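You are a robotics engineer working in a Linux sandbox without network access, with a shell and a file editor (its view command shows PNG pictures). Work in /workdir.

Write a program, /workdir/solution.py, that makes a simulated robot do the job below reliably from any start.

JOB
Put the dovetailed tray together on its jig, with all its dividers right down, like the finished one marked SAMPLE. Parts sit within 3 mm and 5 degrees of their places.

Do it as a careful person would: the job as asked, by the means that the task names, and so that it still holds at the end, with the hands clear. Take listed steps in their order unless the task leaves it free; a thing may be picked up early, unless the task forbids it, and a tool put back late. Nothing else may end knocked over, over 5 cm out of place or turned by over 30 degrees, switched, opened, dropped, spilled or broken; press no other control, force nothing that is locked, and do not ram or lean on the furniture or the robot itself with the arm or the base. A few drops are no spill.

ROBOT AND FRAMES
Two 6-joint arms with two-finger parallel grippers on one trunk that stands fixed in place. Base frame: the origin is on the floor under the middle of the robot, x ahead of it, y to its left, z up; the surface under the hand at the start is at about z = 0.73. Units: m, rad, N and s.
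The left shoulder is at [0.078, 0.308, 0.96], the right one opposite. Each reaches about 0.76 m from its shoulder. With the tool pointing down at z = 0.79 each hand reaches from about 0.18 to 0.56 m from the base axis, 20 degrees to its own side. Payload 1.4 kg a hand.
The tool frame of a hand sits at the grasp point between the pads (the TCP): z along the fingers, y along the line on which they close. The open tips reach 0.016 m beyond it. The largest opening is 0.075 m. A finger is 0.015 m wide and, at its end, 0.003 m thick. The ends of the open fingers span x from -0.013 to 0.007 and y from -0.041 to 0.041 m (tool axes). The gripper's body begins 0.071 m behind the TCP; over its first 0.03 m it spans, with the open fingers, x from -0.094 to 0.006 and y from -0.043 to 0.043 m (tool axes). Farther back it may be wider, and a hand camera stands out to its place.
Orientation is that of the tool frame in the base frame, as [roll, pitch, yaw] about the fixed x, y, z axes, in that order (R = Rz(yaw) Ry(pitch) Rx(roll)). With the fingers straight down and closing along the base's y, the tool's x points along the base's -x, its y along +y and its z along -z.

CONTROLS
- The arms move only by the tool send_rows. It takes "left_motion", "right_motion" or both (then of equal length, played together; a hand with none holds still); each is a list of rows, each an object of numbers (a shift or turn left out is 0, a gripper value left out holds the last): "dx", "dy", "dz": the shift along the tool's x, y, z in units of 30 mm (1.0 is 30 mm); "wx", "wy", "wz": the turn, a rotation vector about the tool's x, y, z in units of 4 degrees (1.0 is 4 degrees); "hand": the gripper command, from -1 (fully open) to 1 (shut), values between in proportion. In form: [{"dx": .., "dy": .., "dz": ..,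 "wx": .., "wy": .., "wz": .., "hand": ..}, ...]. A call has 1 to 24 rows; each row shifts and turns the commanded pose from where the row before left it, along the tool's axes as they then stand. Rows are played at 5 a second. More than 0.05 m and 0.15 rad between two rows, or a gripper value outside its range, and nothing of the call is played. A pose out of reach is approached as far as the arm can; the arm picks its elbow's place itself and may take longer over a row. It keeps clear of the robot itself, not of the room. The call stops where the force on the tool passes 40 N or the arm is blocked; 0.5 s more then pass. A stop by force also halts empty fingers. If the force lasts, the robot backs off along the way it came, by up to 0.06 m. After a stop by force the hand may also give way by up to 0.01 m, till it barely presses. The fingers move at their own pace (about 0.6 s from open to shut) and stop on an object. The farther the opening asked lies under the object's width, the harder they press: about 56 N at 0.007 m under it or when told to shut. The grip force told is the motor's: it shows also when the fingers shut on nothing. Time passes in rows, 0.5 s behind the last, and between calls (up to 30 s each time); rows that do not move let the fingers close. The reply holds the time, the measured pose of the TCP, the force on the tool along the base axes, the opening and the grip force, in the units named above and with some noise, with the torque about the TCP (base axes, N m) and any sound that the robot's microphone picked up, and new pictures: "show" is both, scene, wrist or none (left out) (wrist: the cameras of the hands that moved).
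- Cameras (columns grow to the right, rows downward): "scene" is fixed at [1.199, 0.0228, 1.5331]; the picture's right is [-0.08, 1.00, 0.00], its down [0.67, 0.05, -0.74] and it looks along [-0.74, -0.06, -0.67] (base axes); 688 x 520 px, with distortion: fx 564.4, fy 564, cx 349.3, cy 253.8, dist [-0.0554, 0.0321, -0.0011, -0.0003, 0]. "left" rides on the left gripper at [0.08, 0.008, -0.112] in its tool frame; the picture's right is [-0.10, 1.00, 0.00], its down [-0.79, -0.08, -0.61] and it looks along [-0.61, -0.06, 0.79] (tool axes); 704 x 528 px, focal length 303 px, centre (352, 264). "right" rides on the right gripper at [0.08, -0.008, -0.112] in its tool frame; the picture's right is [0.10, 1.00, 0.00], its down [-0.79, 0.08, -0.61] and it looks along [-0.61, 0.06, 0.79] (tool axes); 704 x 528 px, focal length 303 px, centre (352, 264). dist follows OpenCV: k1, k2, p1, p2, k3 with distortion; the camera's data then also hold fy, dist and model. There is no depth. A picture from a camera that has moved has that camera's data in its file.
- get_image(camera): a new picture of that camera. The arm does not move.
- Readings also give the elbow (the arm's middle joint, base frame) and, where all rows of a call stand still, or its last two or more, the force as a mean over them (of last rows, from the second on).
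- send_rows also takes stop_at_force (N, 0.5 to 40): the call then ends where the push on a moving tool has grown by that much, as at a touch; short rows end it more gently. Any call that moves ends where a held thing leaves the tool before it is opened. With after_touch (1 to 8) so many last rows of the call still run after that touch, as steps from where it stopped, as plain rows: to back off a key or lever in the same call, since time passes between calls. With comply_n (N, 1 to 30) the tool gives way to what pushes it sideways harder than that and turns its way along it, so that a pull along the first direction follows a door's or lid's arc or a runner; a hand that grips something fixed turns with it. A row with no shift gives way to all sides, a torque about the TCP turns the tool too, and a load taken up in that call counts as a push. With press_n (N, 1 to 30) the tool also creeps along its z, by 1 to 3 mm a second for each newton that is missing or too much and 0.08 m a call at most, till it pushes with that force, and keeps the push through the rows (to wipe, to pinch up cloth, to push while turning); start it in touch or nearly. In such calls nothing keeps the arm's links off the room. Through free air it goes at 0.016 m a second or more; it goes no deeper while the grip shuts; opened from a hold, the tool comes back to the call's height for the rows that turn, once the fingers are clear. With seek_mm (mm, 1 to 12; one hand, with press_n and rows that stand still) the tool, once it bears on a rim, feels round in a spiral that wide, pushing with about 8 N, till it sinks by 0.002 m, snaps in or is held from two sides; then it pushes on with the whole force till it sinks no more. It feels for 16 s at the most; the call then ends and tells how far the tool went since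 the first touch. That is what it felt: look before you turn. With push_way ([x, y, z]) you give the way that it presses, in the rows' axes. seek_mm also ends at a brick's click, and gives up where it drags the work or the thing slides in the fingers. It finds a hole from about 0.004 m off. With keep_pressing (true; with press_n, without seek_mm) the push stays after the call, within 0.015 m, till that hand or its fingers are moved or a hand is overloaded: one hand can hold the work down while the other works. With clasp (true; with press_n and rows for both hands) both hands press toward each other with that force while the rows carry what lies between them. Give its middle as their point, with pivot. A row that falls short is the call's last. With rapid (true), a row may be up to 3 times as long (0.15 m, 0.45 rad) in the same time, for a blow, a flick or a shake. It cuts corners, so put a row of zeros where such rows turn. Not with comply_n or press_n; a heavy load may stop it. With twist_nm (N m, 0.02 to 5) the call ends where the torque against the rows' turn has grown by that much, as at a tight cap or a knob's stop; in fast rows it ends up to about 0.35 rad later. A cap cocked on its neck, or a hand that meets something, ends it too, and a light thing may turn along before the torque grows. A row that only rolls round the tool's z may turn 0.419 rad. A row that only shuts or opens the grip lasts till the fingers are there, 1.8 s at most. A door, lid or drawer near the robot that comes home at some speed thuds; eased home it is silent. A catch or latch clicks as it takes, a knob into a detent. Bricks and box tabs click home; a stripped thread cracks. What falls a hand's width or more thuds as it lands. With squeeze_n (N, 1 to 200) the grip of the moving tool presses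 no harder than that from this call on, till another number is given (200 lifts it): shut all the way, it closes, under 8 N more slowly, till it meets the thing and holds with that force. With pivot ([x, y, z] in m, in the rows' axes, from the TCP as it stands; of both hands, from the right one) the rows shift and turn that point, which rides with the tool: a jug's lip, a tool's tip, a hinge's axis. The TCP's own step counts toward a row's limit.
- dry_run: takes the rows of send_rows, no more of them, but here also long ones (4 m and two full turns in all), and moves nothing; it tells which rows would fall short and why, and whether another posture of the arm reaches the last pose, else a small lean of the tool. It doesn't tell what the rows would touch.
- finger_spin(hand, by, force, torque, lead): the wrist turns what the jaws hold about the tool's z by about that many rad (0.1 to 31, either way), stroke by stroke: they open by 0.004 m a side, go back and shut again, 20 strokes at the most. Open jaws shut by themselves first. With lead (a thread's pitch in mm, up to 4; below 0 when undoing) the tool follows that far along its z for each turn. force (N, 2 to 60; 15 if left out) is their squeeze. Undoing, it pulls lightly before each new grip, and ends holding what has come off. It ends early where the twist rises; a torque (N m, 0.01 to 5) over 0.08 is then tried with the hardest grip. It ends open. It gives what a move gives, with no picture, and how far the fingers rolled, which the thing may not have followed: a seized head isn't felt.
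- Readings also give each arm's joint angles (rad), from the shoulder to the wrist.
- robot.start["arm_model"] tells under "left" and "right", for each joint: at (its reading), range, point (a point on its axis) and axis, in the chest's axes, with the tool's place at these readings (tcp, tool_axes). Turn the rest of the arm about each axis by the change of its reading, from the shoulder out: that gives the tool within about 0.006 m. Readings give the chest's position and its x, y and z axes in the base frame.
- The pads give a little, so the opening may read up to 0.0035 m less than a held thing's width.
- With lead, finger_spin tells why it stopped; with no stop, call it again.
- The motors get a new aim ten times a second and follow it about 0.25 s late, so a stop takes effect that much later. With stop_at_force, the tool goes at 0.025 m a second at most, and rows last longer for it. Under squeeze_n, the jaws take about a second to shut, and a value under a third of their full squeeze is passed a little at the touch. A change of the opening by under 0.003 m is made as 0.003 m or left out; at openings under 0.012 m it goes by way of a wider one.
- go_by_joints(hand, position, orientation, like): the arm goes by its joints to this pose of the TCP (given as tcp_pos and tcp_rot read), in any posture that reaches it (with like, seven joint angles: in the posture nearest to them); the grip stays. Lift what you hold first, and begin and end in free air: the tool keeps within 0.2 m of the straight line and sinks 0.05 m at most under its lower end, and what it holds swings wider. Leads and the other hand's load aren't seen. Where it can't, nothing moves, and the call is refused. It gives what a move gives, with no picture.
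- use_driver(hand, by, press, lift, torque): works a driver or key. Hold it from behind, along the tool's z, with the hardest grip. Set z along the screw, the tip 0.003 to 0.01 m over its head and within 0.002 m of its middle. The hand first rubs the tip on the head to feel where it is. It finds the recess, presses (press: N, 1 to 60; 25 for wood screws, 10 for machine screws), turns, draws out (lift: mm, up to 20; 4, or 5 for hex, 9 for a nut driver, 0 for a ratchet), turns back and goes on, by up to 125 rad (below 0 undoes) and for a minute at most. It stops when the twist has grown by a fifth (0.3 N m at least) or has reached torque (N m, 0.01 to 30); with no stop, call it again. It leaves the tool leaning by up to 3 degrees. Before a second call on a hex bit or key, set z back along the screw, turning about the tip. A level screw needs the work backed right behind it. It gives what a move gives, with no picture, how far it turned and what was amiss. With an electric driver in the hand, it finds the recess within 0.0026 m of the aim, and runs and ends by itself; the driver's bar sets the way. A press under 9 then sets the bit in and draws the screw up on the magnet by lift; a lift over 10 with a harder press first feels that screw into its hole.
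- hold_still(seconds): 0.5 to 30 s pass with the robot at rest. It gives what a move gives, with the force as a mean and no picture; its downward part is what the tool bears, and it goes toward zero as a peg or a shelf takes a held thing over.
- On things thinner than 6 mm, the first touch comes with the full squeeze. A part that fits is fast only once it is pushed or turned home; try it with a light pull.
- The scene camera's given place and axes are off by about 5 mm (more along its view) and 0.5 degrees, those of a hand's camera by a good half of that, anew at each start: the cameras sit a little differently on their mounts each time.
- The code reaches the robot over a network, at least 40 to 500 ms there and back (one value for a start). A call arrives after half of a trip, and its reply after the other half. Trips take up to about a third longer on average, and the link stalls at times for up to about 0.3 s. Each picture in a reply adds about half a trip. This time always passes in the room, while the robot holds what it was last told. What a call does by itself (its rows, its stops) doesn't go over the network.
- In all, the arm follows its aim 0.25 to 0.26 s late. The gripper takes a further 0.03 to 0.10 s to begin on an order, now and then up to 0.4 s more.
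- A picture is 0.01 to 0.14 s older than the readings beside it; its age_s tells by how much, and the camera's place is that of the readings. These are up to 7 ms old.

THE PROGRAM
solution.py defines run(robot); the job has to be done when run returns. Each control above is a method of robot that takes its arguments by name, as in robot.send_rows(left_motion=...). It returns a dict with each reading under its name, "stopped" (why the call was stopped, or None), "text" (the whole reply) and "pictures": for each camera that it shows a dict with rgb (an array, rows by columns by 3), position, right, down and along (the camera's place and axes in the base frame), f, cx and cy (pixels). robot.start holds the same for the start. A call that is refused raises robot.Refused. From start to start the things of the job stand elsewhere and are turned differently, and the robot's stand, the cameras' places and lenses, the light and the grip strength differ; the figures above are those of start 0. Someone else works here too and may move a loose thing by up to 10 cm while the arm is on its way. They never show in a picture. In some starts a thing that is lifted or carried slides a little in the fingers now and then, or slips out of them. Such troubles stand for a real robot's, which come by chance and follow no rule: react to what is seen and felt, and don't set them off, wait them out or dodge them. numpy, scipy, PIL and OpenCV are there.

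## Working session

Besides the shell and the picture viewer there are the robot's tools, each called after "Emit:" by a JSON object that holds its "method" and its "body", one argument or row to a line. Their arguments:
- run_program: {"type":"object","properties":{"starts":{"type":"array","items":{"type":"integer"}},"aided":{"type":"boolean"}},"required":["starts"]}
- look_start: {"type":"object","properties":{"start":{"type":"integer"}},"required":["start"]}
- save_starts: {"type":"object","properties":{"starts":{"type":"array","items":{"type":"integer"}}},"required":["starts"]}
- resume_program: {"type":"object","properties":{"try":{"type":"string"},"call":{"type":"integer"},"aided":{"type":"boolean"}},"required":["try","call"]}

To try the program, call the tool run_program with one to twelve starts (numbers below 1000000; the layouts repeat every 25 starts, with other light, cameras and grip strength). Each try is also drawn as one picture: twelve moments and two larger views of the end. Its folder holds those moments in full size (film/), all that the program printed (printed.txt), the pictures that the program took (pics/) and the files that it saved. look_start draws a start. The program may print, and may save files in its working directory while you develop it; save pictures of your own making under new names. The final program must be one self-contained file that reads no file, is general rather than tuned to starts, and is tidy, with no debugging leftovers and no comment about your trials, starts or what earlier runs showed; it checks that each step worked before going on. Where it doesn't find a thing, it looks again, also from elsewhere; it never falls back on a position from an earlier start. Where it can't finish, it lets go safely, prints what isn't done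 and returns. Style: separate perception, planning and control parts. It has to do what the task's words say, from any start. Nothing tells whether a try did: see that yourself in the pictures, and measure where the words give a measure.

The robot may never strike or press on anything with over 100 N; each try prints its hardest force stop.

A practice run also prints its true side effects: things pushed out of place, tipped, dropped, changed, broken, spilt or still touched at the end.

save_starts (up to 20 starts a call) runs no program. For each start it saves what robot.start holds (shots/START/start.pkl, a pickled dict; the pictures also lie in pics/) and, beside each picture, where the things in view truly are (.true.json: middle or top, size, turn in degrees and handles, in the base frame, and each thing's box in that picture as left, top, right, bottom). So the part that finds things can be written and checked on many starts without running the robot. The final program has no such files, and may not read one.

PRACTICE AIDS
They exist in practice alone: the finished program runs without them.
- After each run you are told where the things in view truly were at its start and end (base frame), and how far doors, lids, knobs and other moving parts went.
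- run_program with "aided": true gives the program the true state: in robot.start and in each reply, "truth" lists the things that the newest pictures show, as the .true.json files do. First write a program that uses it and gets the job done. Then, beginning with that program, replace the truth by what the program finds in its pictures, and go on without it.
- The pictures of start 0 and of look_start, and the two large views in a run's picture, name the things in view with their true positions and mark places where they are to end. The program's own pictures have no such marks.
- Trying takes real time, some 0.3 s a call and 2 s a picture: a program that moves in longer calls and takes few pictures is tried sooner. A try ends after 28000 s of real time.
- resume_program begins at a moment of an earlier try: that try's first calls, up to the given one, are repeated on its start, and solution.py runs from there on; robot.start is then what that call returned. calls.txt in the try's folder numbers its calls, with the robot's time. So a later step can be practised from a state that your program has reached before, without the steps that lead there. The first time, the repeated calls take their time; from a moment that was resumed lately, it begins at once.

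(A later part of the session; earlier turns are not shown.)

```bash
cd /workdir; cat src/g_arm.py
```

```text
from f_plan import *


# ============================================================================
# Control: moving a soft arm whose joints stick
# ============================================================================

STIFFNESS = np.array([60.0, 52.0, 50.0, 4.5, 5.5, 5.5])         # N m per rad
FRICTION = np.array([8.0, 25.0, 13.0, 14.0, 13.0, 11.0]) * 1e-3  # how far a joint's aim has to lead it (rad)
DRIFT = np.array([0.7, 1.0, 1.0, 1.2, 1.0, 1.0]) * 1e-3          # how far the middle of that band wanders (rad)
SCATTER = np.array([1.8, 4.5, 6.0, 4.0, 2.5, 2.5]) * 1e-3        # how far a joint tends to miss (rad)
BACKLASH = np.array([3.0, 0.8, 0.3, 1.5, 1.4, 0.7]) * 1e-3       # how far a motor turns before its joint does (rad)
OPEN = 0.075


class Interrupted(Exception):
    """A move ended before its last row."""


class Friction:
    """Learns the middle and the half width of the band within which each joint stays put."""

    def __init__(self):
        self.band = np.column_stack([np.zeros(6), FRICTION])
        self.variance = np.array([np.diag([6 * d, 0.3 * f]) ** 2 for d, f in zip(DRIFT, FRICTION)])

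    def lead(self, way):
        return self.band[:, 0] + way * self.band[:, 1]

    def learn(self, way, lag, travel):
        for joint, usual in enumerate(FRICTION):
            self.variance[joint] += np.diag([(1 + 3 * min(travel, 1)) * DRIFT[joint], 0.04 * usual]) ** 2
            if way[joint]:
                sense, variance = np.array([1, way[joint]]), self.variance[joint]
                doubt = sense @ variance @ sense + SCATTER[joint] ** 2
                surprise = np.clip(lag[joint] - sense @ self.band[joint], -2.5 * doubt ** 0.5, 2.5 * doubt ** 0.5)
                self.band[joint] += variance @ sense / doubt * surprise
                self.band[joint, 1] = np.clip(self.band[joint, 1], 0.4 * usual, 2 * usual)
                self.variance[joint] -= np.outer(variance @ sense, sense @ variance) / doubt


class Arm:
    """Drives one arm joint by joint, making up for its friction and its softness.

    A push is a list of (force in the base frame, point in the tool's frame) that the tool is to exert.
    """

    def __init__(self, robot, name):
        self.robot, self.name = robot, name
        self.kinematics = Kinematics(robot.start, name)
        self.calibration = Calibration(self.kinematics)
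        self.friction = Friction()
        self.lens = apply(inverse(read_tool(robot.start, name)), robot.start["pictures"][name]["position"])
        self.burden = []
        self.urge = np.zeros(6)
        self.q = self.aim = self.kinematics.read(robot.start, name)
        self._take(robot.start)

    def _take(self, reply):
        self.reply = reply
        self.motors = self.kinematics.read(reply, self.name)
        self.q = np.clip(self.q, self.motors - BACKLASH, self.motors + BACKLASH)
        self.opening = reply[self.name + "_grip_width"]

    @property
    def tool(self):
        return self.calibration.forward(self.q)

    def _strain(self, q, push=()):
        """How far the aims have to lie beyond the joints to bear the load and to exert a push."""
        tool, points, axes = self.kinematics.chain(q)
        torque = sum(np.cross(axes, apply(tool, point) - points) @ force for force, point in [*self.burden, *push])
        return torque / STIFFNESS - np.eye(6)[SHOULDER] * 0.03 * (self._stretch(q) - 0.25)

    def _stretch(self, q):
        points = self.kinematics.chain(q)[1]
        return np.linalg.norm((points[PITCH] - points[SHOULDER])[:2])

    def _drag(self, q):
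        """Each joint's friction as a share of its usual one; the shoulder's grows as the arm stretches."""
        return 1 + np.eye(6)[SHOULDER] * 1.75 * (self._stretch(q) - 0.4)

    def _learn(self, way, travel):
        self.friction.learn(way * self._drag(self.q), self.aim - self.q - self._strain(self.q), travel)

    def aim_for(self, q, way=0, push=()):
        return q + self.friction.lead(way * self._drag(q)) + self._strain(q, push)

    def jump(self, q):
        """Goes through free air by an absolute command, so that the rows start from a known aim again."""
        target = self.kinematics.forward(q)
        self._take(self.robot.go_by_joints(hand=self.name, position=target[:3, 3].tolist(),
                                           orientation=Rotation.from_matrix(target[:3, :3]).as_euler("xyz").tolist(),
                                           like=np.insert(q, 2, 0.0).tolist()))
        self.aim = q

    def play(self, aims, opening=None):
        """Sends joint aims as rows."""
        rows, last = [], self.kinematics.forward(self.aim)
        for aim in aims:
            aim = np.clip(aim, *self.kinematics.limits.T)
            aim[ELBOW] = max(aim[ELBOW], self.kinematics.straight + 0.1)
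            step = offset(last, self.kinematics.forward(aim))
            count = int(max(np.linalg.norm(step[:3]) / 0.045, np.linalg.norm(step[3:]) / 0.135)) + 1
            for q in np.linspace(self.aim, aim, count + 1)[1:]:
                target = self.kinematics.forward(q)
                step, last = offset(last, target) / spread(30, 4), target
                rows.append(dict(zip(("dx", "dy", "dz", "wx", "wy", "wz"), step.tolist())))
                if opening is not None:
                    rows[-1]["hand"] = float(np.clip(1 - 2 * opening / OPEN, -1, 1))
            self.aim = aim
        for first in range(0, len(rows), 24):
            self._take(self.robot.send_rows(**{self.name + "_motion": rows[first:first + 24]}))
            dev.log("play", self.name, self.aim.copy(), self.q.copy(), {k: v for k, v in self.reply.items() if k != "pictures"})  #DEV
            if self.reply["stopped"]:
                dev.say("STOPPED", first, len(rows), self.reply["stopped"])  #DEV
                self.aim = self.motors
                raise Interrupted(self.reply["stopped"])

    def wait(self):
        self._take(self.robot.hold_still(seconds=0.5))

    def picture(self):
        reply = self.robot.get_image(camera=self.name)
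        dev.truth(reply)  #DEV
        return reply["pictures"][self.name]

    def at_rest(self, picture):
        """Whether the arm still stood for a picture where it was last read; if not, it is read anew."""
        crept = np.linalg.norm(apply(read_tool(self.reply, self.name), self.lens) - picture["position"]) > 1.3 * MM
        if crept:
            dev.say("    crept")  #DEV
            self.wait()
        return not crept

    def grip(self, opening):
        """Lets the joints come to rest, then moves the fingers."""
        self.play([self.aim_for(self.q)] * 2)
        self.play([self.aim] * 4, opening)

    def follow(self, path, opening=None, free=True, push=()):
        """Moves along a list of joint angles, one row each. A move that may touch something teaches nothing."""
        start, aims = self.q, []
        way, anchor = np.zeros(6), self.q.copy()
        for i, q in enumerate(path):
            ahead = path[min(i + 1, len(path) - 1)]
            moving = np.abs(ahead - anchor) > 0.6 * SCATTER
            way = np.where(moving, np.sign(ahead - anchor), way)
            anchor = np.where(moving, q, anchor)
            aims.append(self.aim_for(q, way, push))
        self.play(aims + aims[-1:], opening)
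        self.urge = np.zeros(6)
        if free:
            moved = np.abs(self.q - start)
            self._learn(way * (moved > 2 * SCATTER), moved.max())
        dev.say(f"  follow {self.name} n={len(path)} miss {dev.mr(self.q - path[-1])} F {self.reply[self.name + '_wrist_force']} mid {dev.mr(self.friction.band[:, 0])} half {dev.mr(self.friction.band[:, 1])}")  #DEV

    def step(self, change, free=True, push=(), rows=1):
        """Moves some joints by small angles and lets the others rest; a joint that has stuck is urged on harder."""
        way, before = np.sign(change), self.q
        self.urge *= self.urge * way > 0
        aim = self.aim_for(self.q + change, 0.9 * way, push) + self.urge
        self.play([*np.linspace(self.aim, aim, rows + 1)[1:], aim])
        stuck = (self.q - before) * way < np.minimum(0.3 * np.abs(change), 0.001)
        self.urge = np.where(stuck, self.urge + way * SCATTER, 0 if free else self.urge)
        if free:
            self._learn(way, 0.0)
        dev.say(f"    step {dev.vec(change, [1000] * 6)} got {dev.vec(self.q - before, [1000] * 6)} urge {dev.mr(self.urge)} mid {dev.mr(self.friction.band[:, 0])} half {dev.mr(self.friction.band[:, 1])}")  #DEV

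    def bear(self, pushes):
        """Exerts a series of pushes, one row each, from where the joints stand."""
        idle = self._strain(self.q)
        self.play([self.aim_for(self.q, np.clip((self._strain(self.q, push) - idle) / (0.5 * FRICTION), -1, 1), push)
                   for push in pushes])

    def line_to(self, goal, pace=8 * MM):
        """Joint angles along the straight line to given ones."""
        a, b = self.kinematics.forward(self.q), self.kinematics.forward(goal)
        gap = offset(a, b)
        count = int(max(np.linalg.norm(gap[:3]), 0.2 * np.linalg.norm(gap[3:])) / pace) + 1
        return [self.kinematics.inverse(blend(a, b, (i + 1) / count)) for i in range(count - 1)] + [goal]

    def arc_to(self, goal, solids, height):
        """Joint angles that ease to given ones, raised at the shoulder where the tool's solids would pass too low."""
        span = np.abs(goal - self.q) * (16, 16, 12, 12, 12, 11)
        shares = np.linspace(0, 1, int(span.max()) + 3)[1:-1]
        path = []
        for share in (1 - np.cos(shares * math.pi)) / 4 + shares / 2:
            q = self.q + share * (goal - self.q)
            tool = self.calibration.forward(q)
            lacking = height - lowest([(shape, tool @ place) for shape, place in solids])
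            q[SHOULDER] += max(0.0, lacking) / self.kinematics.jacobian(q)[2, SHOULDER]
            path.append(q)
        return path + [goal]

    def correction(self, error_of, joints=range(6)):
        """Joint changes that best undo an error, a function of the tool's pose that is given in tolerances.

        Each joint that moves adds its scatter, so the fewest and steadiest joints are used.
        """
        tool = self.tool
        error = error_of(tool)
        effect = np.array([error_of(pose(tool[:3, 3] + c[:3], turn(c[3:]) @ tool[:3, :3])) - error
                           for c in self.kinematics.jacobian(self.q).T * 1e-3]).T / 1e-3
        leverage = (effect ** 2).sum(0)
        noise, doubt = leverage * SCATTER ** 2, leverage * 0.2 ** 2 + 1 / 0.05 ** 2
        best = (math.inf, np.zeros(6))
        for size in range(1, len(joints) + 1):
            for used in map(list, itertools.combinations(joints, size)):
                part = effect[:, used]
                change = np.linalg.solve(part.T @ part + np.diag(doubt[used]), -part.T @ error)
                cost = ((error + part @ change) ** 2).sum() + 0.3 * noise[used].sum() + doubt[used] @ change ** 2
                if cost < best[0]:
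                    best = (cost, np.zeros(6))
                    best[1][used] = change
        return best[1]
```

```bash
cd /workdir; cat src/c_vision.py; cat dev/devlog.py
```

```text
from b_model import *


# ============================================================================
# Perception: fitting the models to the edges in a picture
# ============================================================================

PLAIN_CONTRAST = 90  # from here on, shade doesn't change which side of an edge is the brighter


class Outline:
    """Points on the edges that a picture should show."""

    def __init__(self, bodies, owner, points, tangents, contrast, clean):
        self.bodies, self.owner, self.points, self.tangents = bodies, owner, points, tangents
        self.contrast, self.clean = contrast, clean

    def of(self, bodies):
        return np.isin(self.owner, [i for i, body in enumerate(self.bodies) if body in bodies])

    def riding_on(self, frame):
        return np.array([body.rides_on(frame) for body in self.bodies])[self.owner]


class View:
    """One picture, with the frame of the camera that took it.

    Edges are sampled every `spacing` pixels, on the bodies named in `subjects` or else on all.
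    The bodies in `foreground` show in this picture alone.
    """

    def __init__(self, picture, camera, spacing=5.0, subjects=None, foreground=()):
        self.camera, self.spacing, self.subjects, self.foreground = camera, spacing, subjects, list(foreground)
        self.focal = np.array([picture["f"], picture.get("fy", picture["f"])])
        self.centre = np.array([picture["cx"], picture["cy"]]) - 0.5
        self.rgb = np.asarray(picture["rgb"])
        if np.any(picture.get("dist", 0)):
            matrix = np.array([[self.focal[0], 0, self.centre[0]], [0, self.focal[1], self.centre[1]], [0, 0, 1]])
            self.rgb = cv2.undistort(self.rgb, matrix, np.asarray(picture["dist"], float))
        self.image = cv2.GaussianBlur(self.rgb.astype(np.float32), (0, 0), 0.6)
        self.size = np.array(self.rgb.shape[1::-1])
        self._maps = {}

    def project(self, points):
        return points[..., :2] / points[..., 2:] * self.focal + self.centre

    def rays(self, pixels):
        return np.column_stack([(pixels - self.centre) / self.focal, np.ones(len(pixels))])

    def cast(self, bodies, pixels):
        """Depth, normal and index of the body seen at each pixel (-1 for none)."""
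        rays, camera = self.rays(pixels), self.camera.world
        depth, normal, owner = np.full(len(rays), np.inf), np.zeros((len(rays), 3)), np.full(len(rays), -1)
        for i, body in enumerate(bodies):
            world = body.world
            seen_from = inverse(world) @ camera
            index, far, facing = body.shape.cast(seen_from[:3, 3], rays @ seen_from[:3, :3].T)
            nearer = far < depth[index]
            index = index[nearer]
            depth[index], normal[index], owner[index] = far[nearer], facing[nearer] @ world[:3, :3].T, i
        return depth, normal, owner

    def locate(self, bodies, owner, points, tangents):
        """Camera coordinates, pixels and image normals of edge points, and the pixels that a metre of edge takes."""
        to_camera = inverse(self.camera.world)
        poses = np.array([to_camera @ body.world for body in bodies])[owner]
        place = np.einsum("nij,nj->ni", poses[:, :3, :3], points) + poses[:, :3, 3]
        place[:, 2] = np.maximum(place[:, 2], 1e-4)
        pixels = self.project(place)
        along = self.project(place + 1e-5 * np.einsum("nij,nj->ni", poses[:, :3, :3], tangents)) - pixels
        stretch = np.linalg.norm(along, axis=1) + 1e-12
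        return place, pixels, along[:, ::-1] * (-1, 1) / stretch[:, None], stretch / 1e-5

    def outline(self, bodies, only=None):
        """The visible edges of the bodies, or of some of them."""
        bodies = bodies + self.foreground
        only = only or self.subjects or bodies
        traced = [(i, body.shape) for i, body in enumerate(bodies) if body.shape.traced and body in only]
        owner = np.concatenate([np.full(len(shape.points), i) for i, shape in traced])
        points, tangents, ranks = (np.concatenate([getattr(shape, name) for _, shape in traced])
                                   for name in ("points", "tangents", "ranks"))
        place, pixels, normal, stretch = self.locate(bodies, owner, points, tangents)
        every = np.clip(np.round(self.spacing / (stretch * SAMPLE_STEP)), 1, 40).astype(int)
        in_view = (place[:, 2] > 0.03) & ((pixels > 5) & (pixels < self.size - 6)).all(1)
        end_on = stretch * place[:, 2] <= 0.1 * self.focal[0]
        keep = np.flatnonzero(in_view & ~end_on & (ranks % every == 0))
        keep = keep[self.cast(bodies, pixels[keep])[0] > place[keep, 2] - 0.5 * MM]
        across = np.array([-2.5, -0.3, 0.3, 2.5])[:, None, None] * normal[keep]
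        depth, facing, seen = self.cast(bodies, (pixels[keep] + across).reshape(-1, 2))
        depth, facing, seen = np.minimum(depth, 9).reshape(4, -1), facing.reshape(4, -1, 3), seen.reshape(4, -1)
        material = np.array([body.shape.material for body in bodies] + [TABLE])[seen]
        upward = np.where(seen < 0, 1, facing[..., 2])
        material[(material == BOARD) & (upward < 0.5)] = PLY
        colour = ALBEDO[material] * (0.62 + 0.38 * np.clip(upward, 0, 1))[..., None]

        def alike(a, b):
            return (seen[a] == seen[b]) & (((facing[a] - facing[b]) ** 2).sum(1) < 0.1)

        edge = (~alike(1, 2) | (np.abs(depth[1] - depth[2]) > 4 * MM)) & (seen[1:3] == owner[keep]).any(0)
        edge &= (material[1:3] != METAL).any(0)
        edge &= np.array([body.shape.traced for body in bodies] + [True])[seen].all(0)
        edge &= (material[1:3] != METAL).all(0) | (np.array([b.shape.material for b in bodies])[owner[keep]] == METAL)
        clean = alike(0, 1) & alike(2, 3)
        keep = keep[edge]
        return Outline(bodies, owner[keep], points[keep], tangents[keep], (colour[2] - colour[1])[edge], clean[edge])

    def match(self, pixels, normal, contrast, reach):
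        """Offset along each normal to the picture's best-fitting edge, and that edge's strength."""
        steps = np.arange(-reach - 1.5, reach + 1.51, 0.5)
        line = pixels[:, None] + steps[None, :, None] * normal[:, None]
        along = normal[:, None, ::-1] * (1, -1)
        profile = sum(cv2.remap(self.image, (line + k * along).astype(np.float32), None, cv2.INTER_CUBIC,
                                borderMode=cv2.BORDER_REPLICATE) for k in (-1.5, 0, 1.5)) / 3
        slope, steps = profile[:, 2:] - profile[:, :-2], steps[2:-2]
        size = np.linalg.norm(contrast, axis=1)[:, None]
        signed = (slope * (contrast / (size + 1e-9))[:, None]).sum(2)
        score = np.where(size > PLAIN_CONTRAST, signed, np.linalg.norm(slope, axis=2))
        before, here, after = score[:, :-2], score[:, 1:-1], score[:, 2:]
        peak = (here > before) & (here >= after) & (here > 5)
        merit = np.where(peak, np.sqrt(np.abs(here)) * np.exp(-0.5 * (steps / (0.7 * reach)) ** 2), 0)
        best = np.arange(len(pixels)), merit.argmax(1)
        found = merit[best] > 0
        fine = 0.25 * (before[best] - after[best]) / np.minimum(before[best] - 2 * here[best] + after[best], -1e-6)
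        return np.where(found, steps[best[1]] + fine, 0), np.where(found, here[best], 0)

    def edge_maps(self, blur):
        """For 12 directions, how near each pixel is to an edge brightening that way; then 6 for either way."""
        if 0 not in self._maps:
            smooth = np.log(cv2.GaussianBlur(self.image, (0, 0), 0.9) + 15)
            gx, gy = (cv2.Sobel(smooth, cv2.CV_32F, *order) / 8 for order in ((1, 0), (0, 1)))
            channel = (gx ** 2 + gy ** 2).argmax(2)[..., None]
            gx, gy = (np.take_along_axis(g, channel, 2)[..., 0] for g in (gx, gy))
            size = np.hypot(gx, gy) + 1e-6
            strength = np.clip(size / 0.035 - 0.3, 0, 1)
            maps = [np.clip((gx * math.cos(a) + gy * math.sin(a)) / size, 0, 1) ** 8 * strength
                    for a in np.arange(12) * math.pi / 6]
            self._maps[0] = [m.astype(np.float32) for m in maps + [maps[i] + maps[i + 6] for i in range(6)]]
        if blur not in self._maps:
            self._maps[blur] = widened(self._maps[0], blur)
        return self._maps[blur]


def widened(maps, blur):
    square = np.ones((int(blur) | 1,) * 2, np.uint8)
    return np.array([cv2.GaussianBlur(cv2.dilate(m, square), (0, 0), 0.6 * blur) for m in maps])


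def camera_pose(picture):
    axes = np.column_stack([picture["right"], picture["down"], picture["along"]])
    return pose(picture["position"], Rotation.from_matrix(axes).as_matrix())


def measure(view, outline, reach):
    place, pixels, normal, _ = view.locate(outline.bodies, outline.owner, outline.points, outline.tangents)
    if not len(place):
        return place, normal, np.zeros(0), np.zeros(0)
    return (place, normal) + view.match(pixels, normal, outline.contrast, reach)


def sensitivity(view, outline, place, normal, frames):
    """How many pixels each edge point moves along its normal as the frames shift and turn."""
    scaled = normal * view.focal / place[:, 2:]
    gradient = np.column_stack([scaled, -(scaled * place[:, :2]).sum(1) / place[:, 2]])
    columns = []
    for frame in frames:
        seen = inverse(view.camera.world) @ frame.world
        sign = outline.riding_on(frame).astype(float) - view.camera.rides_on(frame)
        pull = gradient @ seen[:3, :3] * sign[:, None]
        columns += [pull, np.cross((place - seen[:3, 3]) @ seen[:3, :3], pull)]
    return np.hstack(columns)


def fit(views, bodies, beliefs, reaches=(5, 3, 2, 2), only=None):
    """Moves the frames in `beliefs`, a dict of frame: (expected local pose, spread), onto the pictures' edges."""
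    frames = list(beliefs)
    stiffness = np.concatenate([beliefs[frame][1] for frame in frames]) ** -2.0
    outlines, moved = None, math.inf
    for reach in reaches:
        if moved > 1.0:
            outlines, moved = [view.outline(bodies, only) for view in views], 0.0
        rows = []
        for view, outline in zip(views, outlines):
            place, normal, miss, strength = measure(view, outline, reach)
            trust = np.minimum(strength / 25, 1) * np.where(outline.clean, 1, 0.3)
            rows.append((sensitivity(view, outline, place, normal, frames), miss, trust))
        jacobian, miss, trust = map(np.concatenate, zip(*rows))
        expected = np.concatenate([offset(frame.local, beliefs[frame][0]) for frame in frames])
        step = np.zeros(len(expected))
        for _ in range(6):
            weighted = jacobian.T * (trust / (1 + ((miss - jacobian @ step) * 5 / reach) ** 2))
            step = np.linalg.solve(weighted @ jacobian + np.diag(stiffness), weighted @ miss + stiffness * expected)
        for frame, change in zip(frames, step.reshape(-1, 6)):
            frame.local = frame.local @ nudge(change)
        moved += np.percentile(np.abs(jacobian @ step), 95) if len(miss) else 0
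    return Evidence(views, [view.outline(bodies, only) for view in views] if moved > 1.0 else outlines)


class Evidence:
    """How well pictures bear out the edges that the models predict."""

    def __init__(self, views, outlines):
        self.outlines, found, weight = outlines, [], []
        for view, outline in zip(views, outlines):
            _, _, miss, strength = measure(view, outline, 2)
            found.append((strength > 0) & (np.abs(miss) < 0.9))
            contrast = np.linalg.norm(outline.contrast, axis=1)
            weight.append(np.clip(contrast / 60, 0.25, 1) * np.where(outline.clean, 1, 0.4))
        self.found, self.weight = np.concatenate(found), np.concatenate(weight)

    def _weights(self, bodies):
        return self.weight * np.concatenate([outline.of(bodies) for outline in self.outlines])

    def amount(self, *bodies):
        return self._weights(bodies).sum()

    def support(self, *bodies):
        """The share of the bodies' edges that was found."""
        return self._weights(bodies) @ self.found / (self.amount(*bodies) + 2)

    def merit(self, *bodies):
        """How many more of the bodies' edges were found than chance would give."""
        return self._weights(bodies) @ (self.found - 0.3)


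def search(view, outline, pivot, span, blurs=(7, 5, 3, 2), tries=3000, keep=1):
    """Shifts and turns of the outline about a pivot, within a span, that lay it best onto the picture's edges.

    They are returned as transforms in the base frame, the best first.
    """
    rng = np.random.default_rng(0)
    place, _, normal, _ = view.locate(outline.bodies, outline.owner, outline.points, outline.tangents)
    size = np.linalg.norm(outline.contrast, axis=1)
    chosen = np.argsort(-rng.random(len(size)) * np.minimum(size + 20, 80) * (outline.clean + 0.5))[:250]
    if len(chosen) < 8:
        return [np.eye(4)]
    normal = normal[chosen] * np.where(outline.contrast[chosen].sum(1) < 0, -1, 1)[:, None]
    direction = np.round(np.arctan2(normal[:, 1], normal[:, 0]) * 6 / math.pi).astype(int)
    layer = np.where(size[chosen] > PLAIN_CONTRAST, direction % 12, 12 + direction % 6)
    seen = inverse(view.camera.world) @ pivot
    local = apply(inverse(seen), place[chosen])

    def project(steps):
        turns = seen[:3, :3] @ Rotation.from_rotvec(steps[:, 3:]).as_matrix()
        points = local @ turns.transpose(0, 2, 1) + apply(seen, steps[:, :3])[:, None]
        points[..., 2] = np.maximum(points[..., 2], 0.01)
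        return view.project(points)

    def score(steps, blur):
        pixels = np.clip(project(steps), 0, view.size - 1).round().astype(int)
        return view.edge_maps(blur)[layer, pixels[..., 1], pixels[..., 0]].mean(1)

    base = project(np.zeros((1, 6)))
    pixels_per_unit = np.median(np.linalg.norm(project(np.eye(6) * 1e-4) - base, axis=2), axis=1) / 1e-4 + 1e-6
    steps = np.vstack([np.zeros(6), rng.uniform(-1, 1, (tries, 6)) * span])
    scores = np.concatenate([score(chunk, blurs[0]) for chunk in np.array_split(steps, tries // 2000 + 1)])
    steps = steps[np.argsort(-scores)[:40]]
    for blur in np.repeat(blurs, 2):
        jitter = rng.normal(size=(len(steps), 30, 6)) * np.minimum(span / 3, 0.5 * blur / pixels_per_unit)
        jitter[:, 0] = 0
        trials = np.clip(steps[:, None] + jitter, -1.2 * span, 1.2 * span)
        scores = score(trials.reshape(-1, 6), blur).reshape(len(steps), -1)
        steps = trials[np.arange(len(steps)), scores.argmax(1)][np.argsort(-scores.max(1))]
        steps = steps[:max(12, len(steps) * 3 // 4)]
    pixels, kept = project(steps), [0]
    for i in range(1, len(steps)):
        if all(np.median(np.linalg.norm(pixels[i] - pixels[j], axis=1)) > 5 for j in kept):
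            kept.append(i)
    return [pivot @ nudge(steps[i]) @ inverse(pivot) for i in kept[:keep]]


class Clues:
    """The edges in a picture that the known bodies don't account for, as a sign of where a lost plank lies."""

    COARSE = 4  # pixels to a cell of the depth map

    def __init__(self, view, bodies, near):
        self.view, self.to_camera = view, inverse(view.camera.world).astype(np.float32)
        self.scale = view.focal[0] / np.linalg.norm(apply(self.to_camera, near))
        cells = np.mgrid[:view.size[1]:self.COARSE, :view.size[0]:self.COARSE][::-1] + self.COARSE / 2
        known = view.outline(bodies)
        self.depth = view.cast(known.bodies, cells.reshape(2, -1).T)[0].reshape(cells.shape[1:])
        _, pixels, normal, _ = view.locate(known.bodies, known.owner, known.points, known.tangents)
        self.maps = np.array(view.edge_maps(0)[12:])
        stroke = normal[:, ::-1] * (1, -1) * view.spacing * 0.6
        for layer, image in enumerate(self.maps):
            alike = np.abs(normal @ (math.cos(layer * math.pi / 6), math.sin(layer * math.pi / 6))) > 0.75
            lines = np.stack([pixels - stroke, pixels + stroke], 1)[alike].round().astype(np.int32)
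            cv2.polylines(image, lines, False, 0, 4)
        self._merits = {}

    def merits(self, blur):
        """For 6 directions, how much nearer than by chance each pixel is to a stray edge; `blur` is a length."""
        if blur not in self._merits:
            maps = widened(self.maps, max(1.5, blur * self.scale))
            chance = np.array([cv2.blur(m, (int(60 * MM * self.scale),) * 2) for m in maps])
            self._merits[blur] = maps - 0.5 * chance - 0.1
        return self._merits[blur]

    def score(self, centres, rotations, half, blur):
        """How well the visible edges of boxes with these half sizes fall on stray edges."""
        turns = self.to_camera[:3, :3] @ rotations
        centres = apply(self.to_camera, centres)
        eye = -np.einsum("nji,nj->ni", turns, centres)
        width, height = self.view.size
        focal, centre, total = self.view.focal.astype(np.float32), self.view.centre.astype(np.float32), 0
        for (along, across, count), face, edge in itertools.product(((0, 2, 7), (2, 0, 2)), (-1, 1), (-1, 1)):
            middle = centres + turns[..., 1] * (face * half[1]) + turns[..., across] * (edge * half[across])
            shares = np.linspace(-1, 1, 2 * count + 1, dtype=np.float32)[1::2]
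            x, y, z = (middle[:, i] + np.outer(shares * half[along], turns[:, i, along]) for i in range(3))
            z = np.maximum(z, 0.01)
            u, v = x / z * focal[0] + centre[0], y / z * focal[1] + centre[1]
            layer = np.round(np.arctan2(u[0] - u[-1], v[-1] - v[0]) * (6 / math.pi)).astype(int) % 6
            seen = (u > 0) & (u < width - 1) & (v > 0) & (v < height - 1)
            seen &= (face * eye[:, 1] > half[1]) | (edge * eye[:, across] > half[across])
            u, v = ((w * seen + 0.5).astype(int) for w in (u, v))
            seen &= z < self.depth[v // self.COARSE, u // self.COARSE] + blur + 2 * MM
            total = total + (self.merits(blur)[layer, v, u] * seen).sum(0)
        return total


def search_plank(clues, last, half, floor, width, keep=16):
    """Poses of a box's middle above a floor that best account for stray edges; `width` widens the search."""
    rng, half = np.random.default_rng(0), half.astype(np.float32)
    turn_per_length = 1 / half[[2, 0, 0]]

    def score(steps, blur):
        rotations = Rotation.from_euler("xyz", steps[:, 3:]).as_matrix().astype(np.float32)
        total = sum(clue.score(steps[:, :3].astype(np.float32), rotations, half, blur) for clue in clues)
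        total -= 3 * np.log1p(((steps[:, :2] - last[:2, 3]) ** 2).sum(1) / (0.08 * width) ** 2)
        return np.where(steps[:, 2] - np.abs(rotations[:, 2]) @ half > floor - blur, total, -np.inf)

    def best(steps, scores, count, apart):
        order = np.argsort(-scores)[:20 * count]
        cells = np.round(steps[order] / (apart * np.r_[1, 1, 1, turn_per_length]))
        return steps[order[np.sort(np.unique(cells, axis=0, return_index=True)[1])[:count]]]

    steps = rng.standard_t(4, (1000000, 6)) * spread((35, 35, 0), (0, 9, 14)) * width
    steps += np.r_[last[:2, 3], floor, 0, 0, heading(last)]
    steps[:, 2:4] += rng.random((len(steps), 2)) * (125 * MM, math.pi)
    steps = best(steps, np.concatenate([score(chunk, 8 * MM) for chunk in np.array_split(steps, 100)]), 3000, 8 * MM)
    for blur, count in zip(np.repeat((6, 4, 2.5, 1.5), 3) * MM, np.geomspace(2000, keep, 12).round().astype(int)):
        jitter = rng.normal(size=(len(steps), 24, 6)) * 0.6 * blur * np.r_[2, 2, 1, turn_per_length]
        jitter *= rng.random(jitter.shape) < 0.6
        jitter[:, 0] = 0
        trials = steps[:, None] + jitter
        scores = score(trials.reshape(-1, 6), blur).reshape(len(steps), -1)
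        steps = best(trials[np.arange(len(steps)), scores.argmax(1)], scores.max(1), count, 12 * MM)
    dev.say("    plank scores", score(steps, blur).round(1))  #DEV
    return [pose(step[:3], Rotation.from_euler("xyz", step[3:]).as_matrix()) for step in steps]
import pickle,os,time,traceback,numpy as np
ON=False;N=0;LOG=[];robot=None;T0=time.time();TRUTH=[];JIG=None;CK=None;SNAP=None
def start(r):
    """On a resumed try, puts the original start back and returns the checkpoint."""
    global ON,robot,CK,NOW,JIG
    ON=True;robot=r;os.makedirs('dbg',exist_ok=True);CK=None
    if r.start['clock']>1:
        path=open('/workdir/dev/resume.txt').read().strip()
        NOW=r.start;CK=pickle.load(open(path,'rb'));r.start=pickle.load(open(os.path.dirname(path)+'/start.pkl','rb'))
    pickle.dump(r.start,open('start.pkl','wb'));take_mode()
    th=things(r.start.get('truth'))
    s=[t['centre'] for t in th if t['name']=='tray side']
    if s: JIG=np.array([s[0][0]-.03,max(c[1] for c in s)-.34,.75])
    return Tamper(r)
def things(t):
    if not t: return []
    if isinstance(t,dict): t=t['things'] if 'things' in t else [x for v in t.values() for x in things(v)]
    return t
def truth(reply):
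    global TRUTH
    if N==0: say('keys',list(reply))
    try:
        t=things(reply.get('truth'))
        if t: TRUTH=t
    except Exception: say(traceback.format_exc())
def state(w):
    fr=[w.jig,w.bottom,w.scene_camera]+w.parts+[f for h in w.hands.values() for f in (h.camera,h.tool,*h.fingers)]
    return dict(local=[f.local for f in fr],parts=[(fr.index(p.parent) if p.parent else None,p.rest,p.play,p.seat and p.seat.name) for p in w.parts],
                hands={n:(h.sightings,w.parts.index(h.held) if h.held else None) for n,h in w.hands.items()})
def load(w,S,g):
    w.overseen=True
    fr=[w.jig,w.bottom,w.scene_camera]+w.parts+[f for h in w.hands.values() for f in (h.camera,h.tool,*h.fingers)]
    for f,l in zip(fr,S['local']): f.local=l
    for p,(par,rest,play,seat) in zip(w.parts,S['parts']):
        p.parent=None if par is None else fr[par];p.rest=rest;p.play=next((g[k] for k in ('IN_RACK','IN_SEAT','IN_HAND','STANDING','UNSURE') if np.array_equal(g[k],play)),play)
        p.seat=next((s for s in g['SEATS'] if s.name==seat),None)
    for n,h in w.hands.items():
        h.sightings,i=S['hands'][n];h.held=None if i is None else w.parts[i]
def pack(p):
    import cv2
    return p and {**{k:v for k,v in p.items() if k!='rgb'},'rgb':cv2.imencode('.jpg',np.asarray(p['rgb']),[1,96,cv2.IMWRITE_JPEG_SAMPLING_FACTOR,cv2.IMWRITE_JPEG_SAMPLING_FACTOR_444])[1]}
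def unpack(p):
    import cv2
    return p and {**p,'rgb':cv2.imdecode(p['rgb'],1)}
def snapshot(w,name,picture,overview,doubted):
    global SNAP
    if ON: SNAP=dict(state=state(w),name=name,picture=pack(picture),overview=pack(overview),doubted=w.parts.index(doubted) if doubted else None,truth=TRUTH,jig=JIG)
def save(job,g,tag):
    S=dict(state=state(job.world),pilots={n:(p.parked,p.arm.aim,p.arm.q,p.arm.opening,p.arm.friction.__dict__,{k:v for k,v in p.arm.calibration.__dict__.items() if k!='kinematics'}) for n,p in job.pilots.items()})
    pickle.dump(S,open(f'ck_{tag}.pkl','wb'));say(f'CHECKPOINT {tag} t={max(p.arm.reply["clock"] for p in job.pilots.values()):.1f} real={time.time()-T0:.0f}')
def restore(job,g):
    if not CK: return False
    load(job.world,CK['state'],g)
    for n,p in job.pilots.items():
        a=p.arm;p.parked,a.aim,a.q,a.opening,f,c=CK['pilots'][n];a.friction.__dict__.update(f);a.calibration.__dict__.update(c)
    p.update();return True
def say(*a):
    if ON=='print': print(*a)
    elif ON:
        with open('dev.txt','a') as f: print(*a,file=f)
def vec(v,k=(1000,1000,1000,57.3,57.3,57.3)): return '['+' '.join(f'{x*y:.1f}' for x,y in zip(v,k))+']'
def mr(v): return '['+' '.join(f'{x*1000:.0f}' for x in v)+']'
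def log(*a):
    if ON: LOG.append(a)
def error(w,part,TRUTH,JIG):
    """estimate minus truth, in the part's axes: centre (mm), yaw (deg); then estimated and true tilt"""
    if JIG is None or not part: return None
    P=np.linalg.inv(w.jig.world)@part.world;c=(P@np.r_[(part.shape.low+part.shape.high)/2,1])[:3]
    ts=[t for t in TRUTH if t['name'].endswith(part.kind.name)]
    if not ts: return None
    t=min(ts,key=lambda t:np.linalg.norm(np.array(t['centre'])-JIG-c))
    d=P[:3,:3].T@(c-(np.array(t['centre'])-JIG));yaw=(np.degrees(np.arctan2(P[1,0],P[0,0]))-t['yaw']+45)%90-45
    return np.r_[d*1000,yaw,np.degrees(np.arccos(min(1,P[2,2]))),t.get('tilt',0)]
def looked(p,ev,part,surprise,g):
    w=p.world;s=f"  pic {N} t={p.arm.reply['clock']:.0f} {ev.support(*w.resting()):.2f}/{ev.amount(*w.resting()):.0f} surprise {vec(surprise)}"
    if part:
        s+=f" part {ev.support(part):.2f}/{ev.amount(part):.0f} {vec(g['offset'](part.rest,part.local))}"
        try:
            e=error(w,part,TRUTH,JIG)
            if e is not None: s+=' ERR '+vec(e,[1]*6)
        except Exception: say(traceback.format_exc())
    say(s);log("look",p.name,p.arm.q.copy(),p.hand.tool.world,N)
def seen(name,views,ev,tag):
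    global N,LAST,SNAP
    if not ON: return
    N+=1;out=[];i=0
    for view,o in zip(views,ev.outlines):
        _,uv,_,_=view.locate(o.bodies,o.owner,o.points,o.tangents)
        out.append((pack({'rgb':view.rgb})['rgb'] if SNAP is None or len(out) else None,uv.astype('f4'),ev.found[i:i+len(uv)]));i+=len(uv)
    LAST=dict(SNAP or {},views=out);SNAP=None
    if ON is True: pickle.dump(LAST,open(f'dbg/{N:03d}.pkl','wb'))
    if tag: say(f'  pic {N} {name} {tag} {ev.support(*ev.outlines[0].bodies):.2f}')
def crash():
    say('!! CRASH',traceback.format_exc());print('crash',traceback.format_exc()[-300:])
def end():
    if ON: pickle.dump(LOG,open('log.pkl','wb'))

def guard(f):
    def g():
        try: f()
        except Exception: crash()
    return g
FAULTS=open('/workdir/dev/faults.txt').read().split('\n') if os.path.exists('/workdir/dev/faults.txt') else []
def once(name):
    if name in FAULTS:
        FAULTS.remove(name);return True
MODE=0;DROP=None;GRIPS=0
def take_mode():
    """Each try of a call takes the next free mode; faults.txt lines are 'MODE fault'."""
    global MODE,FAULTS
    os.makedirs('/workdir/dev/modes',exist_ok=True)
    for MODE in range(99):
        try: os.mkdir(f'/workdir/dev/modes/{MODE}');break
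        except FileExistsError: pass
    FAULTS=[l.split(' ',1)[1] for l in FAULTS if l.split(' ')[0] in (str(MODE),'*')]
    say('mode',MODE,os.getcwd(),FAULTS)
def gripped(part):
    """'drop N ROWS': lets the Nth gripped part go after so many rows"""
    global GRIPS,DROP
    global PENDING
    GRIPS+=1
    if PENDING is not None: DROP=PENDING;PENDING=None
    for l in FAULTS:
        if l.startswith(f'drop {GRIPS} '): DROP=int(l.split()[2])
class Tamper:
    def __init__(s,r): s.__dict__['r']=r
    def __getattr__(s,k): return getattr(s.r,k)
    def __setattr__(s,k,v): setattr(s.r,k,v)
    def send_rows(s,**k):
        global DROP
        (key,rows),=k.items()
        if DROP is None or any('hand' in r for r in rows): DROP=None;return s.r.send_rows(**k)
        if DROP>=len(rows): DROP-=len(rows);return s.r.send_rows(**k)
        rows=[dict(r) for r in rows[:DROP+2]];w=WIDTH[key.split('_')[0]]()
        rows[DROP]['hand']=1-2*(w+.005)/.075;DROP=None
        r=dict(s.r.send_rows(**{key:rows}));r['stopped']='dev drop';return r
WIDTH={}
FOCUS=None
def sought(w,part,views,others,g):
    global SNAP
    SNAP=None
    ev=g['Evidence'](views,[v.outline(others+[part],[part]) for v in views])
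    if ON is True:
        pickle.dump(dict(state=state(w),part=w.parts.index(part),truth=TRUTH,jig=JIG,views=[(pack({'rgb':v.rgb})['rgb'],v.focal,v.centre,v.camera.world,v.spacing,[(f.local,) for f in v.foreground]) for v in views]),open(f'dbg/seek_{N+1:03d}.pk','wb'))
    global LAST
    import cv2
    keep=SNAP;seen('',views,ev,'')
    e=error(w,part,TRUTH,JIG)
    say(f'  pic {N} sought','' if e is None else 'ERR '+vec(e,[1]*6))
PENDING=None
def pending(name):
    """'dropat SEAT ROWS'"""
    global PENDING
    for l in FAULTS:
        if l.startswith(f'dropat {name} '): PENDING=int(l.split()[-1]);FAULTS.remove(l);return
```

```bash
cd /workdir; ls runs | tail -30; cat dev/s1.py dev/mk.py dev/k.sh; cat build.py
```

```text
021_start401
021_start407
021_start409
021_start410
021_start412
021_start414
022_start500
022_start502
022_start503
022_start504
022_start505
022_start508
022_start511
022_start514
022_start516
022_start521
022_start523
022_start524
023_start601
023_start602
023_start603
023_start604
023_start606
023_start607
023_start609
023_start613
023_start614
023_start615
023_start617
023_start619
from d2 import *
dev.ON=False
def gd(k,g):
    kind='edge' if abs(g.away[1])>.5 else 'top' if g.away[2]>.5 else 'foot' if g.away[2]<-.5 else 'end'
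    return f"{kind} x={g.tool[0,3]*1000:.0f} tilt={np.degrees(np.arccos(min(1,-g.away@g.tool[:3,2]))):.0f} open={g.opening*1000:.0f}"
st=pickle.load(open('/workdir/runs/019_start304/start.pkl','rb'))
def case(name,c,n,idx,x,y,z,yaw,roll):
    w=S.World(st);w.jig.local=shift(*c,0.75);P=Planner(w,{h:Calibration(Kinematics(st,h)) for h in HANDS})
    for seat in SEATS[:n]:
        p=next(p for i,p in enumerate(w.parts) if p.kind is seat.kind and not p.seat and i!=idx);p.expect(w.bottom,IN_SEAT,seat.spot);p.local=seat.spot;p.seat=seat
    p=w.parts[idx];k=p.kind;p.local=spot(x,y,z,yaw)@spin(x=roll*DEG)@shift(z=-k.height/2);p.expect(w.bottom,UNSURE)
    gap=clearance([(p.shape,p.world)],w.resting(but=p));t=time.time();leg=P.rescue(p)
    print(f'{name:34s}',c,f'gap {gap*1000:.1f} {time.time()-t:.0f}s',f"{leg.hand} {gd(k,leg.grasp)} cost {leg.cost:.1f}" if leg else 'NONE',flush=True)
C=[('far side out, flat on board',0,0,118,0,7,90,90),('far side out, leaning on bottom',0,0,101,0,13,90,75),('far side in',0,0,42,0,19,90,-90),
('near side out',1,0,-110,0,8,90,-75),('near side out table',1,0,-135,0,-13,90,-90),('side beside far side',1,0,36,0,19,90,-90),
('end flat between sides',2,2,0,-60,19,90,90),('end beyond far side',2,2,125,-60,7,90,90),('end between tray and rack',2,2,0,-140,20,0,30),
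('long flat diag in tray',4,4,0,0,15,72,90),('long between tray and rack',4,4,20,160,3,0,90),('long beside far side',4,4,110,30,3,90,90),('long against board',4,4,-124,60,-17,90,90),
('short between tray and rack',6,6,0,-146,20,0,10),('short far',6,6,120,-200,3,90,90),('short near rack',6,6,-75,-200,3,90,90),('short on rails',6,6,0,-320,27,0,90),('short in channel',6,6,0,0,32,90,20)]
for c in [[(0.53,0.005),(0.48,0.055)][int(sys.argv[1])]]:
    for a in C: case(a[0],c,*a[1:])
import random,sys
random.seed(int(sys.argv[1]));seats=['far side','near side','right end','left end','far long divider','near long divider']+[f'short divider {i}' for i in (1,2,3,4)]
out=[]
for m in range(12):
    for s in random.sample(seats,3):
        if s in('far side','right end') and random.random()<.6: out.append(f'{m} dropat {s} 999')
        out.append(f'{m} dropat {s} {random.choice([random.randint(6,14),random.randint(10,34),random.randint(14,28)])}')
open('/workdir/dev/faults.txt','w').write('\n'.join(out)+'\n')
#!/bin/bash
# k.sh RUN... : recovery story
for r in "$@"; do echo "## $r"; grep -E "^==|!!|gripped|STOP|sought|CHECK|lost|rescue legs" /workdir/runs/$r/dev.txt | awk '/^CHECK/{printf "%s %s ",$3,$4;next} /^== (rescue|hand|put|lay)/{rec=1;print;next} /^==/{rec=0;sub(/ grasp.*/,"");print;next} /gripped/{if(rec)print;next} /moved/{if(rec)print;next} {print}' | cut -c1-170; done
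import glob,re,sys
final='final' in sys.argv
out=[]
for f in sorted(glob.glob('/workdir/src/*.py')):
    t=open(f).read()
    t=re.sub(r'^from [a-z]_\w+ import \*\n\n\n','\n\n',t)
    if final: t=''.join(l for l in t.splitlines(True) if not l.rstrip().endswith('#DEV'))
    out.append(t)
open('/workdir/solution.py','w').write(''.join(out))
compile(''.join(out),'solution.py','exec');print(len(''.join(out).splitlines()),'lines')
```

```bash
cd /workdir; cp -r src src_v5; python build.py final; grep -n "dev\b\|DEV" solution.py | head; cp solution.py dev/fallback_024.py; python -c "import solution"
```

```text
2297 lines
```

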